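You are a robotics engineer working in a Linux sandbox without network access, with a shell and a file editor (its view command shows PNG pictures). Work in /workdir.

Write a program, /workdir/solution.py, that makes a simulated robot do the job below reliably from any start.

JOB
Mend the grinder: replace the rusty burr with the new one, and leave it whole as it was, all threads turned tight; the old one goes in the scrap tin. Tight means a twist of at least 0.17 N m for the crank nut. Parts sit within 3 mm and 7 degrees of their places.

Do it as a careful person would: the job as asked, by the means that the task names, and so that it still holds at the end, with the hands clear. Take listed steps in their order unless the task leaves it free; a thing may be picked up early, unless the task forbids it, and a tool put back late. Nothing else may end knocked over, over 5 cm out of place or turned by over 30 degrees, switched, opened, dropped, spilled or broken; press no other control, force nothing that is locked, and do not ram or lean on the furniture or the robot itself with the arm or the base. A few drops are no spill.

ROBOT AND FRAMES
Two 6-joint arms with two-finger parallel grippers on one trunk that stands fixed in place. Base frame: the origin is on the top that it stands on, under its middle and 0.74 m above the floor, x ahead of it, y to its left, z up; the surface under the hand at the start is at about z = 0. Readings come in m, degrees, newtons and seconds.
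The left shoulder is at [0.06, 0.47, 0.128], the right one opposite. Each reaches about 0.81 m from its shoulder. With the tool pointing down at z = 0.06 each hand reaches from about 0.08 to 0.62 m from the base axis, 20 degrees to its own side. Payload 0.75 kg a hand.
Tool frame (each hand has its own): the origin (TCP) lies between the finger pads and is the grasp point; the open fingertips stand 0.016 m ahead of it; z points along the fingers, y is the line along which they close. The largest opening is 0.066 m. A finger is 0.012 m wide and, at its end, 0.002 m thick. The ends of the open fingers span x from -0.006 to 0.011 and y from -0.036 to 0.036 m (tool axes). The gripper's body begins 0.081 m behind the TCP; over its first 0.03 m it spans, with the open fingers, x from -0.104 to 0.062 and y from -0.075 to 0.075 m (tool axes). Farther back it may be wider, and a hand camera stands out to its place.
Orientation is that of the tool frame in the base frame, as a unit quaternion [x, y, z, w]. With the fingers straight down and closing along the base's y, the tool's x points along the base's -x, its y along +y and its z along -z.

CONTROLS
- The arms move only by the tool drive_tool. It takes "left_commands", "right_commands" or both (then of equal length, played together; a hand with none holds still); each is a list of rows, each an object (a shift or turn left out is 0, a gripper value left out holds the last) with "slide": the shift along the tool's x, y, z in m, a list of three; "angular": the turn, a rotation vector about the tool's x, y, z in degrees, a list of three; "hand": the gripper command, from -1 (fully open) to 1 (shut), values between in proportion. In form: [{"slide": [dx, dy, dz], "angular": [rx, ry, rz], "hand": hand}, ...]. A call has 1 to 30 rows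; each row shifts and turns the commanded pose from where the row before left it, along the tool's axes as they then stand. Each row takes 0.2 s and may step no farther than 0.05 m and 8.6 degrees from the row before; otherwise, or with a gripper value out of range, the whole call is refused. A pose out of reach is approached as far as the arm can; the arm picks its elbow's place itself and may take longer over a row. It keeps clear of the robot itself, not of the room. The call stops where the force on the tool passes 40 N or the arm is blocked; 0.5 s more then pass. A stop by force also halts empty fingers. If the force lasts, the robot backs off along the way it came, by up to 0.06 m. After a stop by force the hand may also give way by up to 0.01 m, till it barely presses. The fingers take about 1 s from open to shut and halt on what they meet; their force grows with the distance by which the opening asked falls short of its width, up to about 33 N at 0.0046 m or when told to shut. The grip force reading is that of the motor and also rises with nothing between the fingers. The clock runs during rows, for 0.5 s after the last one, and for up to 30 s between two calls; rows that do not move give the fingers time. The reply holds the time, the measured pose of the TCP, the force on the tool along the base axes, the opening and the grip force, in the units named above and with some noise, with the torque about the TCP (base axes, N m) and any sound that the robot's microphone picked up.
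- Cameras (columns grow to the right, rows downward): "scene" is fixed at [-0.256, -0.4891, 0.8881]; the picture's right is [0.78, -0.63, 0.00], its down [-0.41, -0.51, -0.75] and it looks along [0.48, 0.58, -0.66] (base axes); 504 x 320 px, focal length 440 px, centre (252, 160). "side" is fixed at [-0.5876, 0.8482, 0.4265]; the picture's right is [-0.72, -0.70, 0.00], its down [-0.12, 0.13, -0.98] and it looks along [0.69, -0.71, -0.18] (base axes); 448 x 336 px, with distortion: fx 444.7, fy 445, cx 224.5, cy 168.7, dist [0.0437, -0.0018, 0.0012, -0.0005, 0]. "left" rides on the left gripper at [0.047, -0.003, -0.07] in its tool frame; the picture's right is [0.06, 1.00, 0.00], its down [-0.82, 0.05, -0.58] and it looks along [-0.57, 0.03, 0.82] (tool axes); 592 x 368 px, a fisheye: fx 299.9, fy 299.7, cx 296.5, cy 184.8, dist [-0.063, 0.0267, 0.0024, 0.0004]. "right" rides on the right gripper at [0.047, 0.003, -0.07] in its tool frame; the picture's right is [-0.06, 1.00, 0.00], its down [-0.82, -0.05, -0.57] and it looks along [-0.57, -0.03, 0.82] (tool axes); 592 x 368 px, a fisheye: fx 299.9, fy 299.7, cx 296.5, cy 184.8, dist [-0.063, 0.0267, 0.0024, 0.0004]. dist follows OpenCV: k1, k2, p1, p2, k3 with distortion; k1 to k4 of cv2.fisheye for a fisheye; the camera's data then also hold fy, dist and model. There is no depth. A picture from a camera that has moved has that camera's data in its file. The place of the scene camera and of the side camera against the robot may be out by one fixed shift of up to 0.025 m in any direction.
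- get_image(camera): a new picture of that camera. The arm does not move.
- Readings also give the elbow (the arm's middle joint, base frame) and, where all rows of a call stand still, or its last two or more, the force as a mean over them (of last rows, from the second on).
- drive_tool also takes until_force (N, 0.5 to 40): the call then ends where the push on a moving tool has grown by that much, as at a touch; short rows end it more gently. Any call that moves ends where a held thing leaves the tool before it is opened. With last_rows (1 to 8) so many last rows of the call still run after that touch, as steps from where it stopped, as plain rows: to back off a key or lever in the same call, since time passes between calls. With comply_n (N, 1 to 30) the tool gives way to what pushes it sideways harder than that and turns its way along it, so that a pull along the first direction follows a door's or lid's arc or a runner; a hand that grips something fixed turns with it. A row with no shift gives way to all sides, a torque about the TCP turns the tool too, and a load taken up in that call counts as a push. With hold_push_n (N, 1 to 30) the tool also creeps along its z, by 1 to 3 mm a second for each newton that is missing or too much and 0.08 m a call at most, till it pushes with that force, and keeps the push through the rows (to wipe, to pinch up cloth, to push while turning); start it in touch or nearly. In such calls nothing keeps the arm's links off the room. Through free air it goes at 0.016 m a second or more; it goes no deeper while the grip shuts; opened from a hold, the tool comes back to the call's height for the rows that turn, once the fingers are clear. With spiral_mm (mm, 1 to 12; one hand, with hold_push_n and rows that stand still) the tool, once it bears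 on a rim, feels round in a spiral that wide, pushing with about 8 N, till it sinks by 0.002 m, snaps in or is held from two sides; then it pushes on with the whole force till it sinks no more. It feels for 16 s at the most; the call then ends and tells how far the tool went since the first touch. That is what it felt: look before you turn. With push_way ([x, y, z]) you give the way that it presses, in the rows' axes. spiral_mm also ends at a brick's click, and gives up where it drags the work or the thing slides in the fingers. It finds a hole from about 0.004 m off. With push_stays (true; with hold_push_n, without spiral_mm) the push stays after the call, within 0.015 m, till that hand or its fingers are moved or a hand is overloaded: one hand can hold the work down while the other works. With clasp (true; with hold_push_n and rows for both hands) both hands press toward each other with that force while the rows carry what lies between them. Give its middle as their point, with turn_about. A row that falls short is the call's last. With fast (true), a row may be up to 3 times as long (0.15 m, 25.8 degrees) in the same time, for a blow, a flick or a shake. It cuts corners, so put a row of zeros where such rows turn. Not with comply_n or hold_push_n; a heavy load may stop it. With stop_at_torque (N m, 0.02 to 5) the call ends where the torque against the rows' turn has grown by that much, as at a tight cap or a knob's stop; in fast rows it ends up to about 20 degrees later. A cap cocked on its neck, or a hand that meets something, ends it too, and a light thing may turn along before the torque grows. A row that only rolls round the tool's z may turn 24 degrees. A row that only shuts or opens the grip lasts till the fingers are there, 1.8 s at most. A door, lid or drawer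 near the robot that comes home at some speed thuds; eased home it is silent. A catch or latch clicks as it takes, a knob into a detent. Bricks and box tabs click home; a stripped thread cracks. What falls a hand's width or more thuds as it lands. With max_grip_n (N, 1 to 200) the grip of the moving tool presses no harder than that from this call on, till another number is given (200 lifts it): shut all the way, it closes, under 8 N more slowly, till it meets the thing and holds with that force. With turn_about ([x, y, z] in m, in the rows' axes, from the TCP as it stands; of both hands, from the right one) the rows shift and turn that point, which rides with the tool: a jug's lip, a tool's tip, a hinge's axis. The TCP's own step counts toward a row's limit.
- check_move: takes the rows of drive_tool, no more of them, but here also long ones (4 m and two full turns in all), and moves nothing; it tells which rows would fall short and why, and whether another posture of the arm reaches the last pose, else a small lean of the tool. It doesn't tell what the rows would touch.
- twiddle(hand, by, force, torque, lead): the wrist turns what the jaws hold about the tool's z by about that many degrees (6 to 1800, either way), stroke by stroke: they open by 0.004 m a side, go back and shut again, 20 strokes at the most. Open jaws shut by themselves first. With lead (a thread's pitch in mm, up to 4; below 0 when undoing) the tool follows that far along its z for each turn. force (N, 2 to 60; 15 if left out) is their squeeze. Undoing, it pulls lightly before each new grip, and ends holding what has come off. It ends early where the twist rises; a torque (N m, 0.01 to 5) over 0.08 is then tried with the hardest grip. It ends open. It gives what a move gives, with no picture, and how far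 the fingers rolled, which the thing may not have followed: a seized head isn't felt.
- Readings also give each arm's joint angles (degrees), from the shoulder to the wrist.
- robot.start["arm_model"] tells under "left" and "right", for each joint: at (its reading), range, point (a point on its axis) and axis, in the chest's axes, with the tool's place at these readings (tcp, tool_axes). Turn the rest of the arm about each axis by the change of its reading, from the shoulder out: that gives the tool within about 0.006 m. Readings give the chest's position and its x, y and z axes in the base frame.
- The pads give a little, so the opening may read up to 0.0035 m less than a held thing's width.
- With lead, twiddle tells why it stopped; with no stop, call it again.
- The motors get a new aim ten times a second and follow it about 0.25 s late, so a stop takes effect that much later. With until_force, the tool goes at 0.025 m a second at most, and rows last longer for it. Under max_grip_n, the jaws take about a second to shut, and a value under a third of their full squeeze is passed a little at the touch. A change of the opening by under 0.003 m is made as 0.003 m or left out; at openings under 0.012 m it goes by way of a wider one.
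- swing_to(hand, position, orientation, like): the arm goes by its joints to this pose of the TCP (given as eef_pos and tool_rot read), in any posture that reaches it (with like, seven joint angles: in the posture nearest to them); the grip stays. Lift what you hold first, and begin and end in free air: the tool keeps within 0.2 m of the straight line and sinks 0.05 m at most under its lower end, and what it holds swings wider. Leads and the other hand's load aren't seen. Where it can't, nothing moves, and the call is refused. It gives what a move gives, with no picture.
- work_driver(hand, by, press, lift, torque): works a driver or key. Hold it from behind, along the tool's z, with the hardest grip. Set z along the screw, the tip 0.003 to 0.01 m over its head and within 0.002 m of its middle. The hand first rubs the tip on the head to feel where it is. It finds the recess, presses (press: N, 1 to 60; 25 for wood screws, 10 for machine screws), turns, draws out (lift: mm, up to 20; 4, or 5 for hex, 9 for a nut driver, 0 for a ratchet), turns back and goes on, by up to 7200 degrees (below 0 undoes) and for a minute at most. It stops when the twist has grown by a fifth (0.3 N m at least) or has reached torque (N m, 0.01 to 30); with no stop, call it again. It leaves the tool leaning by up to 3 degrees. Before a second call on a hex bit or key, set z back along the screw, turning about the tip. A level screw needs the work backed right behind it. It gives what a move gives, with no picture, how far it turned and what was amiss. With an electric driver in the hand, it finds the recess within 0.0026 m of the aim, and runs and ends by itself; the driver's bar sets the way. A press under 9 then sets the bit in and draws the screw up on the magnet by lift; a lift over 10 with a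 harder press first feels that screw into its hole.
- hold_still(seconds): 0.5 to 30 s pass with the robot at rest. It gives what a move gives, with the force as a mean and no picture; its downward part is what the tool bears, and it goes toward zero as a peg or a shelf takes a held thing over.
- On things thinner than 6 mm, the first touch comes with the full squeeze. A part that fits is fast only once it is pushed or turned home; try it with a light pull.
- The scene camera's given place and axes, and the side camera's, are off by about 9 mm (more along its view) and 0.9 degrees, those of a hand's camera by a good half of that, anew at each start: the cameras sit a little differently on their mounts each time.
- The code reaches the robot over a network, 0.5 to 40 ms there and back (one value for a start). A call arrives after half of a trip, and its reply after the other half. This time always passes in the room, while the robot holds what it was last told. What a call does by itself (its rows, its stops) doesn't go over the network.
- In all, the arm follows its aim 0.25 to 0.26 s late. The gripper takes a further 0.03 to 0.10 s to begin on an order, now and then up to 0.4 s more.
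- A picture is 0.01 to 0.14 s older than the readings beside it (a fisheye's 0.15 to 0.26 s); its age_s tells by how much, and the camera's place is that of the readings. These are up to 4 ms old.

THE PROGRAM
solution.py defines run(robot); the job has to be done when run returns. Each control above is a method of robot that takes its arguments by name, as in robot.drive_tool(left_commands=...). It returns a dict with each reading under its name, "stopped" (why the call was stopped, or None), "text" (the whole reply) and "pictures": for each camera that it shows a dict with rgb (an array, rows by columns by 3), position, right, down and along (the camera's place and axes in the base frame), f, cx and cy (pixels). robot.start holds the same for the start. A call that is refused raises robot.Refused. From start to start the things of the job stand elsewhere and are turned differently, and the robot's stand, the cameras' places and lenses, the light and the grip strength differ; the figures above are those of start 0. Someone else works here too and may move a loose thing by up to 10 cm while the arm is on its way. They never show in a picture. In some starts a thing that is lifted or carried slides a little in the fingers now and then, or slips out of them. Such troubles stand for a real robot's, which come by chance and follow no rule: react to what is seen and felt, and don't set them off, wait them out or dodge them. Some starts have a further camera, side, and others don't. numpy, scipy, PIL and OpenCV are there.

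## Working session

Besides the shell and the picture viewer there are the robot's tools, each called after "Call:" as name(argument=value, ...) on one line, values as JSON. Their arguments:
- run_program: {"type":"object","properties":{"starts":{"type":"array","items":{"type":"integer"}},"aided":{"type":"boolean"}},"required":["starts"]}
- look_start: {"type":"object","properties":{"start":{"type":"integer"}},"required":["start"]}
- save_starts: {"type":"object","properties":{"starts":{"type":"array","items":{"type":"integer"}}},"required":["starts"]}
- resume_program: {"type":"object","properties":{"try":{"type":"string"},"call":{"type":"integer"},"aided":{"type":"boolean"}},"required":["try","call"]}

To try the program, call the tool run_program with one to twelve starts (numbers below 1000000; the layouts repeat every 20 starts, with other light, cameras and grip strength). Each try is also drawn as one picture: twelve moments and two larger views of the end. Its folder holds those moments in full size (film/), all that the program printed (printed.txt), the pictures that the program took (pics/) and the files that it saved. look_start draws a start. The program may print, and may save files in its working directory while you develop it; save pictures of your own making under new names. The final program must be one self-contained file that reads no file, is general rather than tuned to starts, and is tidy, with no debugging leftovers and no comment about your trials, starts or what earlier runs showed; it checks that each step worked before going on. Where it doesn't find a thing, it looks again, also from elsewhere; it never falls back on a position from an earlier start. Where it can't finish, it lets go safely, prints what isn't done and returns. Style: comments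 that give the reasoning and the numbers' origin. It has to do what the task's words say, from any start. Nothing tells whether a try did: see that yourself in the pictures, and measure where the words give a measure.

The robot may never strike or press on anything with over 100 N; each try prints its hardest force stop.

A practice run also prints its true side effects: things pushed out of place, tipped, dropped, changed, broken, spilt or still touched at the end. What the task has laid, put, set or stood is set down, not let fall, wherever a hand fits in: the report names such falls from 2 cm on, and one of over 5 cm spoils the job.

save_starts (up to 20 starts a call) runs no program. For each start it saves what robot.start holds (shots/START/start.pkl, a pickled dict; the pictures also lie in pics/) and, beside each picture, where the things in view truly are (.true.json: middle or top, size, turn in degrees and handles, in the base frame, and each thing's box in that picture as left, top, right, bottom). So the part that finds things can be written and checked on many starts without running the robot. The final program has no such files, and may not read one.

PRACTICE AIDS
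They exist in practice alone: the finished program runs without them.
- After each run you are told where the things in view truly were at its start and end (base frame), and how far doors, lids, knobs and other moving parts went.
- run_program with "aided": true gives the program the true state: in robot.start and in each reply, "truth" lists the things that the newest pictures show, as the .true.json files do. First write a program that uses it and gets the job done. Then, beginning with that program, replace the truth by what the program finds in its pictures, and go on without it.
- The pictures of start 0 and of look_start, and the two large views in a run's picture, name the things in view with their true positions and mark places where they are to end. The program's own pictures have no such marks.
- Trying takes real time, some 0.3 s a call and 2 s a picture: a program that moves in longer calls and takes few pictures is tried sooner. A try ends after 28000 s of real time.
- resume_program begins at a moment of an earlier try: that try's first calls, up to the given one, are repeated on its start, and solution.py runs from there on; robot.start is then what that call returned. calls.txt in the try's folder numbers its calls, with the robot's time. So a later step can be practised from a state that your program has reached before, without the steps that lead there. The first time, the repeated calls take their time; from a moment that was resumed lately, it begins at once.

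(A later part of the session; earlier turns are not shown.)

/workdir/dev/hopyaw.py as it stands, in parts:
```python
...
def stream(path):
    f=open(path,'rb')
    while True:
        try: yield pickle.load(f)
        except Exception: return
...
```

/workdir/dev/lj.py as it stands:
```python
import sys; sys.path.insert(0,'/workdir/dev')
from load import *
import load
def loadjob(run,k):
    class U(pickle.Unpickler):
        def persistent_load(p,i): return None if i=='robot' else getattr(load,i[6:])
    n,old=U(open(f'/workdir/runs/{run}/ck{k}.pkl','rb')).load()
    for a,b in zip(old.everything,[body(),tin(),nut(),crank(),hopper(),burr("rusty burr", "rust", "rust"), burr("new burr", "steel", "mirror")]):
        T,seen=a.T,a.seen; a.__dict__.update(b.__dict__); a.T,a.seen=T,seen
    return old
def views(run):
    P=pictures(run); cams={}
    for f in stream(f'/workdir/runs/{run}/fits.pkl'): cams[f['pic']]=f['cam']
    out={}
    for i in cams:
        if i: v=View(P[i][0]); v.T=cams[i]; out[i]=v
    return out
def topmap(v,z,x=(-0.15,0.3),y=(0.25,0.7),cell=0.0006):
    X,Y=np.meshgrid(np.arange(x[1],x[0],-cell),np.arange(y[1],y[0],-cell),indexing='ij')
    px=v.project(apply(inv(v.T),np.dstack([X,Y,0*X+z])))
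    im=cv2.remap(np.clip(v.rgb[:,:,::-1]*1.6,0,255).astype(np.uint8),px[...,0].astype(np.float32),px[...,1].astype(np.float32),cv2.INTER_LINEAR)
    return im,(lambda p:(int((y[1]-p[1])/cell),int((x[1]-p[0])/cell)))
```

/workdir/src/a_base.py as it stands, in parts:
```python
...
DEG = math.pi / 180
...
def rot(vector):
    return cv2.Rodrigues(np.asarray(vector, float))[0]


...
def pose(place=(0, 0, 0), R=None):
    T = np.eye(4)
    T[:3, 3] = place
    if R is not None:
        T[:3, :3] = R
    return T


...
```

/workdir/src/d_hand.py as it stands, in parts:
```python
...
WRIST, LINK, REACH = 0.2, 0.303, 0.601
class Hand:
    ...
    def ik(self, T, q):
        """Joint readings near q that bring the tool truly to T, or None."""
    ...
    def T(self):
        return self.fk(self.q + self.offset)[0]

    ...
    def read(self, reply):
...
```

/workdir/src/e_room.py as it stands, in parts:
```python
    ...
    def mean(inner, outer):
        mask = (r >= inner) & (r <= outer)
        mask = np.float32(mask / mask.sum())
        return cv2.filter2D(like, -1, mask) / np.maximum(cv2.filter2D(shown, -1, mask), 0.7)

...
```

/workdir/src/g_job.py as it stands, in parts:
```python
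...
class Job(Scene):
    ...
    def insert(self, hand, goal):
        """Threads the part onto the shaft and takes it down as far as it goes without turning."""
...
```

```bash
cd /workdir && cat > dev/lagspan.py <<'EOF'
import sys,re; sys.path.insert(0,'/workdir/dev')
from lj import *
def history(run,side,base=None):
    job=loadjob(base or run,1); h=job.hands[side=='right']; h.offset=np.zeros(6); out=[]; C=None; qc=None
    L=list(stream(f'/workdir/runs/{run}/log.pkl'))
    if base: L=list(stream(f'/workdir/runs/{base}/log.pkl'))[:255]+L[1:]
    for i,(n,k,r) in enumerate(L):
        if side+'_eef_pos' not in r: continue
        h.read(r)
        if n=='swing_to' and k['hand']==side: C=pose(k['position'],Rotation.from_quat(k['orientation']).as_matrix()); qc=h.q.copy()
        if n=='drive_tool' and side+'_commands' in k and C is not None:
            for row in k[side+'_commands']:
                C=C@pose(row.get('slide',(0,0,0)),rot(np.array(row.get('angular',(0,0,0)))*DEG))
            q=h.ik(C,h.q.copy())
            if q is None or r['stopped']: continue
            sp=lambda T: np.linalg.norm(T[:3,3]-WRIST*T[:3,2]-h.shoulder)
            out.append((i,h.q[2]/DEG,sp(h.T),(sp(C)-sp(h.T))*1000,*((q-h.q)/DEG)))
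    return np.array(out)
if __name__=='__main__':
    A=np.vstack([history('026_start32','right'),history('028_start32','right','026_start32'),history('026_start29','right'),history('026_start30','right')])
    for lo in (15,20,23,26,29,32,35,40,45,50,60,70,80,100):
        pass
    e=[15,22,24,26,28,30,33,36,40,45,50,60,70,85,100,130]
    for a,b in zip(e,e[1:]):
        m=(A[:,1]>=a)&(A[:,1]<b)
        if m.any(): print(a,b,m.sum(),'span',A[m,2].mean().round(4),'deficit',np.percentile(A[m,3],[10,50,90]),'lag2',np.percentile(A[m,6],[10,50,90]),'lag1',np.percentile(A[m,5],[10,50,90]),'lag4',np.percentile(A[m,8],[10,50,90]))
EOF
python3 dev/lagspan.py
```

```text
15 22 1 span 0.6035 deficit [-0.44 -0.44 -0.44] lag2 [0.89 0.89 0.89] lag1 [-2.05 -2.05 -2.05] lag4 [-1.23 -1.23 -1.23]
22 24 13 span 0.6025 deficit [0.36 0.89 1.28] lag2 [-2.46 -1.76 -0.68] lag1 [-1.68 -1.05 -0.64] lag4 [-0.23  0.29  0.82]
24 26 85 span 0.6017 deficit [-1.68  1.34  1.99] lag2 [-3.47 -2.36  2.33] lag1 [-2.75 -0.92 -0.09] lag4 [-1.55  0.68  1.51]
26 28 32 span 0.6003 deficit [-1.04  0.66  2.52] lag2 [-3.78 -0.92  1.38] lag1 [-1.81 -1.3  -0.44] lag4 [-1.07  0.23  1.6 ]
28 30 8 span 0.5983 deficit [-0.3   0.36  1.47] lag2 [-1.99 -0.43  0.34] lag1 [-1.93 -1.23 -0.74] lag4 [-0.74 -0.06  0.82]
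30 33 34 span 0.5966 deficit [-1.73  1.09  2.25] lag2 [-2.57 -1.28  1.7 ] lag1 [-2.08 -1.49 -0.36] lag4 [-1.48  0.34  1.05]
33 36 24 span 0.5934 deficit [-1.55  0.42  2.  ] lag2 [-1.97 -0.39  1.47] lag1 [-2.37 -1.82 -1.32] lag4 [-1.05 -0.09  0.73]
36 40 233 span 0.5892 deficit [-0.03  0.8   1.57] lag2 [-1.25 -0.65  0.03] lag1 [-2.09 -1.22 -0.69] lag4 [-0.43  0.03  0.6 ]
40 45 75 span 0.5848 deficit [-1.07  1.57  2.65] lag2 [-1.93 -1.2   0.77] lag1 [-2.5  -0.92 -0.16] lag4 [-0.67  0.34  0.75]
45 50 237 span 0.5746 deficit [-1.22  0.3   1.78] lag2 [-1.07 -0.18  0.74] lag1 [-1.95 -1.28 -0.6 ] lag4 [-0.66 -0.17  0.24]
50 60 225 span 0.5658 deficit [0.14 1.53 3.41] lag2 [-1.78 -0.85 -0.08] lag1 [-2.23 -1.13 -0.4 ] lag4 [-0.35  0.11  0.66]
60 70 141 span 0.5411 deficit [-0.41  1.33  3.35] lag2 [-1.38 -0.56  0.17] lag1 [-2.41 -1.6  -0.25] lag4 [-0.5  -0.    0.49]
70 85 97 span 0.5089 deficit [0.05 1.86 4.34] lag2 [-1.51 -0.67 -0.02] lag1 [-1.99 -0.67 -0.28] lag4 [-0.37  0.03  0.44]
85 100 67 span 0.4493 deficit [-0.45  1.78  4.19] lag2 [-1.23 -0.49  0.12] lag1 [-1.81 -0.66 -0.02] lag4 [-0.45  0.02  0.37]
100 130 131 span 0.3651 deficit [-0.67  1.95  4.65] lag2 [-1.08 -0.47  0.16] lag1 [-1.45 -0.63 -0.05] lag4 [-0.38  0.    0.38]
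```

```bash
cd /workdir && wc -l src/*.py && cat src/a_base.py src/b_vision.py
```

```text
   99 src/a_base.py
  304 src/b_vision.py
  211 src/c_model.py
  272 src/d_hand.py
  216 src/e_room.py
  355 src/f_scene.py
  501 src/g_job.py
 1958 total
import contextlib
import functools
import itertools
import math
from collections import Counter, namedtuple

import cv2
import numpy as np
from scipy.optimize import least_squares, nnls
from scipy.spatial.transform import Rotation

MM = 0.001
DEG = math.pi / 180
UP = np.array([0.0, 0.0, 1.0])


class Trouble(Exception):
    """The job cannot be finished; the message says why."""


class Setback(Trouble):
    """A step went wrong in a way that a fresh look and another try may mend."""


# ---------------------------------------------------------------- poses (4 x 4 matrices)

def rot(vector):
    return cv2.Rodrigues(np.asarray(vector, float))[0]


def rotvec(R):
    axis = np.array([R[2, 1] - R[1, 2], R[0, 2] - R[2, 0], R[1, 0] - R[0, 1]]) / 2
    sine, cosine = np.linalg.norm(axis), (np.trace(R) - 1) / 2
    if cosine < -0.9:
        return Rotation.from_matrix(R).as_rotvec()
    return axis if sine < 1e-9 else axis * math.atan2(sine, cosine) / sine


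def pose(place=(0, 0, 0), R=None):
    T = np.eye(4)
    T[:3, 3] = place
    if R is not None:
        T[:3, :3] = R
    return T


def upright(x, y, z, yaw=0.0):
    return pose((x, y, z), rot(yaw * UP))


def inv(T):
    return pose(-T[:3, :3].T @ T[:3, 3], T[:3, :3].T)


def apply(T, points):
    return np.asarray(points) @ T[:3, :3].T + T[:3, 3]


def gap(A, B):
    """Shift and turn, along the outer frame's axes, that take pose A to pose B."""
    return np.r_[B[:3, 3] - A[:3, 3], rotvec(B[:3, :3] @ A[:3, :3].T)]


def moved(T, step):
    return pose(T[:3, 3] + step[:3], rot(step[3:]) @ T[:3, :3])


def raised(T, height):
    return pose(height * UP) @ T


def yaw_of(T):
    return math.atan2(T[1, 0] - T[0, 1], T[0, 0] + T[1, 1])


def heading_of(tool):
    return math.atan2(-tool[0, 1], tool[1, 1])


def tilt_of(T):
    return math.acos(min(1.0, max(-1.0, T[2, 2])))


def wrap(angle, period=2 * math.pi):
    return (angle + period / 2) % period - period / 2


def toward(angle):
    return np.array([math.cos(angle), math.sin(angle), 0.0])


def square_up(axes):
    u, _, v = np.linalg.svd(np.array(axes, float).T)
    return u @ v


def downward(heading, lean=0.0):
    """Fingers down, the hand camera looking toward heading, the fingers leaning that way."""
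    return rot(heading * UP) @ rot([0, -lean, 0]) @ np.diag([-1.0, 1.0, -1.0])


# ---------------------------------------------------------------- pictures

# Colour of each material as log(r/g), log(g/b) and log brightness, then their spreads, in a
# picture that is balanced on the table top.
COLOURS = {
    "table": ((0.12, 0.29, 5.10), (0.045, 0.07, 0.25)),
    "wood": ((0.41, 0.50, 4.60), (0.09, 0.13, 0.42)),
    "green": ((-0.50, 0.36, 3.75), (0.25, 0.18, 0.55)),
    "brass": ((0.33, 1.40, 4.30), (0.13, 0.40, 0.60)),
    "black": ((0.09, 0.10, 3.75), (0.09, 0.11, 0.42)),
    "red": ((1.35, 0.12, 4.20), (0.35, 0.18, 0.45)),
    "rust": ((0.49, 0.28, 3.95), (0.09, 0.09, 0.45)),
    "steel": ((0.06, 0.08, 5.00), (0.07, 0.09, 0.42)),
}
# Steel takes the colour of what it mirrors, so any edge will do for it.
LOOSE = ("any", "steel")


def sample(image, pixels):
    grid = np.asarray(pixels, np.float32).reshape(len(pixels), -1, 2)
    values = cv2.remap(image, grid[..., 0], grid[..., 1], cv2.INTER_LINEAR,
                       borderMode=cv2.BORDER_REPLICATE)
    return values.reshape(*np.shape(pixels)[:-1], *image.shape[2:])


class View:
    """One picture with its lens, and for each material how well each pixel matches it."""

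    def __init__(self, picture):
        raw = np.asarray(picture["rgb"], np.float32)
        self.height, self.width = raw.shape[:2]
        self.focal = np.array([picture["f"], picture.get("fy", picture["f"])])
        self.centre = np.array([picture["cx"], picture["cy"]])
        self.dist = np.asarray(picture.get("dist", np.zeros(5)), float)
        self.fisheye = picture.get("model") == "fisheye"
        self.T = pose(picture["position"],
                      square_up([picture["right"], picture["down"], picture["along"]]))
        self.rgb = cv2.GaussianBlur(raw, (0, 0), 0.6)
        logs = np.log(self.rgb + 8)
        colour = np.dstack([logs[..., 0] - logs[..., 1], logs[..., 1] - logs[..., 2],
                            np.log(self.rgb.mean(2) + 8)])
        table = np.float32(COLOURS["table"][0])
        on_table = (np.abs(colour - table) < (0.13, 0.14, 0.45)).all(2) & (raw.max(2) < 252)
        if on_table.mean() > 0.04:
            colour -= np.median(colour[on_table], 0) - table
        self.colour = colour
        like = {name: np.exp(-0.5 * (((colour - np.float32(mean)) / np.float32(spread)) ** 2)
                             .sum(2)) / np.float32(np.prod(spread))
                for name, (mean, spread) in COLOURS.items()}
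        total = sum(like.values()) + 0.02
        self.like = {name: value / total for name, value in like.items()}
        self.blurred = {name: cv2.GaussianBlur(like, (0, 0), 1.5) for name, like in self.like.items()}
        self.hidden = np.zeros(raw.shape[:2], np.uint8)

    def project(self, points):
        """Pixels of points given in the camera's frame."""
        X, k = np.asarray(points, float), self.dist
        if self.fisheye:
            r = np.hypot(X[..., 0], X[..., 1]) + 1e-12
            t = np.minimum(np.arctan2(r, X[..., 2]), 1.5)
            t2 = t * t
            bent = t * (1 + t2 * (k[0] + t2 * (k[1] + t2 * (k[2] + t2 * k[3]))))
            return X[..., :2] * (bent / r)[..., None] * self.focal + self.centre
        xy = X[..., :2] / np.maximum(X[..., 2:], 1e-3)
        r2 = np.minimum((xy ** 2).sum(-1, keepdims=True), 2)
        return xy * (1 + r2 * (k[0] + r2 * k[1])) * self.focal + self.centre

    def rays(self, pixels):
        """Unit rays in the camera's frame."""
        xy, k = (np.asarray(pixels, float) - self.centre) / self.focal, self.dist
        t = r = np.linalg.norm(xy, axis=-1, keepdims=True) + 1e-12
        for _ in range(6):
            t2 = t * t
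            higher = t2 * (k[2] + t2 * k[3]) if self.fisheye else 0
            t = r / (1 + t2 * (k[0] + t2 * (k[1] + higher)))
        if not self.fisheye:
            t = np.arctan(t)
        return np.concatenate([xy / r * np.sin(t), np.cos(t)], -1)

    def shows(self, pixels, margin=4):
        inside = ((pixels > margin) & (pixels < (self.width - 1 - margin,
                                                 self.height - 1 - margin))).all(-1)
        return inside & (sample(self.hidden, pixels) == 0)

    def match(self, stuff, points):
        """How much the picture looks like a material at points of the room, and which it shows."""
        pixels = self.project(apply(inv(self.T), points))
        shown = self.shows(pixels)
        return sample(self.like[stuff], pixels) * shown, shown


# ---------------------------------------------------------------- solids and their outlines

class Lathe:
    """A profile of (radius, height) points in mm, swept round an upright axis. rims are the
    points that make an edge. Those of a sharp solid show even against its own material."""

    def __init__(self, stuff, profile, rims=None, at=(0, 0), sharp=False):
        self.stuff, self.sharp, self.profile = stuff, sharp, np.array(profile, float) * MM
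        self.rims = range(len(profile)) if rims is None else rims
        self.at = np.array([*at, 0]) * MM
        self.centre = self.at + self.profile[:, 1].mean() * UP
        self.hull = self.at + np.array([r * toward(a) + z * UP for r, z in self.profile
                                        for a in np.arange(0, 6.2, 0.4 if r > 0.015 else 1)])

    def hit(self, eye, rays):
        o, (dx, dy, dz) = eye - self.at, rays.T
        best = np.full(len(rays), np.inf)
        with np.errstate(divide="ignore", invalid="ignore"):
            for (r0, z0), (r1, z1) in zip(self.profile[:-1], self.profile[1:]):
                if z0 == z1:
                    t = (z0 - o[2]) / dz
                    r = np.hypot(o[0] + t * dx, o[1] + t * dy)
                    best = np.where((t > 0) & (t < best) & ((r - r0) * (r - r1) <= 0), t, best)
                    continue
                slope = (r1 - r0) / (z1 - z0)
                r = r0 + slope * (o[2] - z0)
                a = dx * dx + dy * dy - (slope * dz) ** 2
                b = o[0] * dx + o[1] * dy - r * slope * dz
                root = np.sqrt(b * b - a * (o[0] ** 2 + o[1] ** 2 - r * r))
                for t in ((-b - root) / a, (-b + root) / a):
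                    z = o[2] + t * dz
                    best = np.where((t > 0) & (t < best) & ((z - z0) * (z - z1) <= 0), t, best)
        return best

    def edges(self, eye, step):
        """Points and tangents of the rims, and of the flanks where the sight grazes them."""
        o, points, tangents = eye - self.at, [np.zeros((0, 3))], [np.zeros((0, 3))]
        for r, z in self.profile[list(self.rims)]:
            a = np.linspace(0, 2 * np.pi, max(16, int(2 * np.pi * r / step)), endpoint=False)
            points.append(np.c_[r * np.cos(a), r * np.sin(a), np.full(len(a), z)])
            tangents.append(np.c_[-np.sin(a), np.cos(a), 0 * a])
        for (r0, z0), (r1, z1) in zip(self.profile[:-1], self.profile[1:]):
            if abs(z1 - z0) < 2 * MM:
                continue
            graze = (r0 + (r1 - r0) / (z1 - z0) * (o[2] - z0)) / (math.hypot(*o[:2]) + 1e-9)
            if abs(graze) > 0.98:
                continue
            count = max(1, int(abs(z1 - z0) / step))
            for side in (-1, 1):
                out = toward(math.atan2(o[1], o[0]) + side * math.acos(graze))
                a, b = r0 * out + z0 * UP, r1 * out + z1 * UP
                points.append(a + np.outer((np.arange(count) + 0.5) / count, b - a))
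                tangents.append(np.tile((b - a) / np.linalg.norm(b - a), (count, 1)))
        return np.vstack(points) + self.at, np.vstack(tangents)


class Box:
    """A block between the given x, y and z limits in mm."""

    def __init__(self, stuff, x, y, z, sharp=False):
        self.stuff, self.sharp = stuff, sharp
        self.low, self.high = np.array([x, y, z], float).T * MM
        self.centre = (self.low + self.high) / 2
        self.hull = np.stack(np.meshgrid(*[np.linspace(a, b, 2 + int((b - a) / 0.02)) for a, b
                                           in zip(self.low, self.high)]), -1).reshape(-1, 3)

    def hit(self, eye, rays):
        with np.errstate(divide="ignore", invalid="ignore"):
            a, b = (self.low - eye) / rays, (self.high - eye) / rays
        near, far = np.minimum(a, b).max(1), np.maximum(a, b).min(1)
        return np.where((near <= far) & (near > 0), near, np.inf)

    def edges(self, eye, step):
        points, tangents = [], []
        for i, j, k in ((0, 1, 2), (1, 2, 0), (2, 0, 1)):
            length = self.high[i] - self.low[i]
            count = int(length / step)
            for a in (self.low, self.high):
                for b in (self.low, self.high):
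                    line = np.zeros((count, 3))
                    line[:, i] = self.low[i] + (np.arange(count) + 0.5) / max(count, 1) * length
                    line[:, j], line[:, k] = a[j], b[k]
                    points.append(line)
                    tangents.append(np.tile(np.eye(3)[i], (count, 1)))
        return np.vstack(points), np.vstack(tangents)


def cast(items, rays):
    """Depth and index (-1: none) of the first of the (solid, pose) items that each ray meets."""
    depths = np.array([solid.hit(inv(T)[:3, 3], rays @ T[:3, :3]) for solid, T in items])
    first = depths.min(0)
    return first, np.where(np.isfinite(first), depths.argmin(0), -1)


# Edge points in the camera's frame, their pixels, outward normals and the material within.
Outline = namedtuple("Outline", "points pixels normals stuff")


def normals_of(view, points, tangents):
    pixels = view.project(points)
    along = view.project(points + 1e-4 * tangents) - pixels
    along /= np.linalg.norm(along, axis=1, keepdims=True) + 1e-12
    return pixels, np.c_[along[:, 1], -along[:, 0]]


def outline(view, solids, T, others=(), spacing=5):
    """Visible edges of solids at pose T where the material changes; others may hide them."""
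    eye = inv(T)[:3, 3]
    step = spacing * np.linalg.norm(eye - solids[0].centre) / view.focal[0]
    found = [solid.edges(eye, step) for solid in solids]
    owner = np.concatenate([np.full(len(points), i) for i, (points, _) in enumerate(found)])
    points = apply(T, np.vstack([points for points, _ in found]))
    pixels, normals = normals_of(view, points, np.vstack([t for _, t in found]) @ T[:3, :3].T)
    keep = view.shows(pixels)
    if not keep.any():
        return Outline(*[np.zeros((0, n)) for n in (3, 2, 2)], np.zeros(0, str))
    owner, points, pixels, normals = owner[keep], points[keep], pixels[keep], normals[keep]
    items = [(solid, T) for solid in solids] + list(others)
    depth, index = cast(items, view.rays(np.vstack([pixels, pixels + normals, pixels - normals])))
    depth, (_, ahead, behind) = depth[:len(pixels)], np.split(index, 3)
    flip = (ahead == owner) & (behind != owner)
    normals[flip] *= -1
    inner, outer = np.where(flip, ahead, behind), np.where(flip, behind, ahead)
    stuff = np.array([solid.stuff for solid, _ in items] + ["none"])
    covered = np.linalg.norm(points, axis=1) - depth
    border = ((covered < 4 * MM) & (inner == owner) & (stuff[inner] != stuff[outer])
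              & (stuff[inner] != "mirror"))
    crease = (covered < MM) & np.array([solid.sharp for solid in solids])[owner]
    keep = np.r_[np.flatnonzero(border), np.flatnonzero(crease)]
    # Edges that are seen one upon another count once.
    keep = keep[np.unique(pixels[keep] // 3 @ (1, 1000), return_index=True)[1]]
    return Outline(points[keep], pixels[keep], normals[keep],
                   np.where(border, stuff[inner], "any")[keep])


# ---------------------------------------------------------------- fitting outlines to a picture

def find_edges(view, edge, reach):
    """How far along each normal the material ends (pixels), and how sure that is (0 to 1)."""
    s = np.arange(-reach - 2, reach + 2.01, 0.5)
    across = np.c_[-edge.normals[:, 1], edge.normals[:, 0]]
    grid = (edge.pixels[:, None, None] + s[None, :, None, None] * edge.normals[:, None, None]
            + np.array([-1, 0, 1])[None, None, :, None] * across[:, None, None])
    rgb = sample(view.rgb, grid).mean(2)
    like = np.zeros(rgb.shape[:2])
    for stuff in set(edge.stuff):
        mine = edge.stuff == stuff
        like[mine] = -s / 8 if stuff in LOOSE else sample(view.like[stuff], grid[mine]).mean(2)
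    change = np.linalg.norm(rgb[:, 2:] - rgb[:, :-2], axis=2)[:, 2:-2]
    inner, s = change[:, 1:-1], s[4:-4]
    contrast = inner / (rgb.mean(2)[:, 4:-4] + 20)
    score = (((inner >= change[:, :-2]) & (inner > change[:, 2:]))
             * np.clip(like[:, :-8] - like[:, 8:], 0, 1) * np.minimum(contrast / 0.12, 1)
             * (1 + 0.3 * np.minimum(contrast, 1)) * (1 - 0.3 * (s / reach) ** 2))
    rows, best = np.arange(len(score)), score.argmax(1)
    a, b, c = (change[rows, best + i] for i in range(3))
    score = score[rows, best]
    return (s[best] + np.clip(0.25 * (a - c) / np.minimum(a - 2 * b + c, -1e-6), -0.5, 0.5),
            np.minimum(score / 0.5, 1) * (score > 0.12))


def best_shift(view, edge, reach):
    """The shift in pixels that lays an outline best over its materials, and how well it lies."""
    steps = np.linspace(-reach, reach, 2 * int(reach / 2.5) + 1) * (reach >= 2.5)
    shifts = np.stack(np.meshgrid(steps, steps), -1).reshape(-1, 2)
    total = np.zeros(len(shifts))
    for stuff in set(edge.stuff) - {"any"}:
        mine = np.flatnonzero(edge.stuff == stuff)
        some, like = mine[::max(1, len(mine) // 60)], view.blurred[stuff]
        at, out = edge.pixels[some][:, None] + shifts, 3 * edge.normals[some][:, None]
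        total += len(mine) ** 0.5 * (sample(like, at - out) - sample(like, at + out)).mean(0)
    return shifts[total.argmax()], total.max()


# A fitted pose, its information matrix (shift and turn of the frame that was fitted), the share of
# the outline that the picture bears out, the number of such points, and whether that is proof.
Fit = namedtuple("Fit", "T info share count sure")
NO_FIT = Fit(np.eye(4), np.zeros((6, 6)), 0.0, 0, False)


def fit(view, outline_at, guess, spread, about, shift=0, reaches=(9, 6, 4, 3, 2, 2)):
    """Moves a pose (in the camera's frame) till its outline lies on the picture's edges.

    spread is how far the guess is trusted, as shifts and turns of the frame "about" that rides
    on the thing; with shift, the outline is first sought that many pixels round the guess.
    """
    start = T = guess @ about
    prior = np.diag(1 / np.square(spread))
    for reach in ([None] if shift else []) + list(reaches):
        edge = outline_at(T @ inv(about))
        if len(edge.pixels) < 12:
            return NO_FIT
        slope = np.stack([((view.project(edge.points + 1e-5 * axis) - edge.pixels)
                           * edge.normals).sum(1) / 1e-5 for axis in T[:3, :3].T], 1)
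        J = np.c_[slope, np.cross(apply(inv(T), edge.points), slope)]
        if reach is None:
            off, sure, reach = edge.normals @ best_shift(view, edge, shift)[0], 1.0, 1000
        else:
            off, sure = find_edges(view, edge, reach)
        back, step = gap(np.eye(4), inv(T) @ start), np.zeros(6)
        for _ in range(5):
            # Neighbouring points share their errors, so each counts as good to one pixel.
            weight = sure / (1 + ((off - J @ step) / max(0.5, reach / 4)) ** 2)
            info = J.T @ (J * weight[:, None])
            step = np.linalg.solve(info + prior, J.T @ (weight * off) + prior @ back)
        T = T @ moved(np.eye(4), step)
    good = (sure > 0) & (np.abs(off - J @ step) < 1.2)
    # Where any edge will do, print and clutter bear out more of an outline by chance.
    chance = 0.55 + 0.17 * np.isin(edge.stuff, LOOSE).mean()
    return Fit(T @ inv(about), info, good.mean(), int(good.sum()),
               good.mean() > chance and good.sum() >= 16)
```

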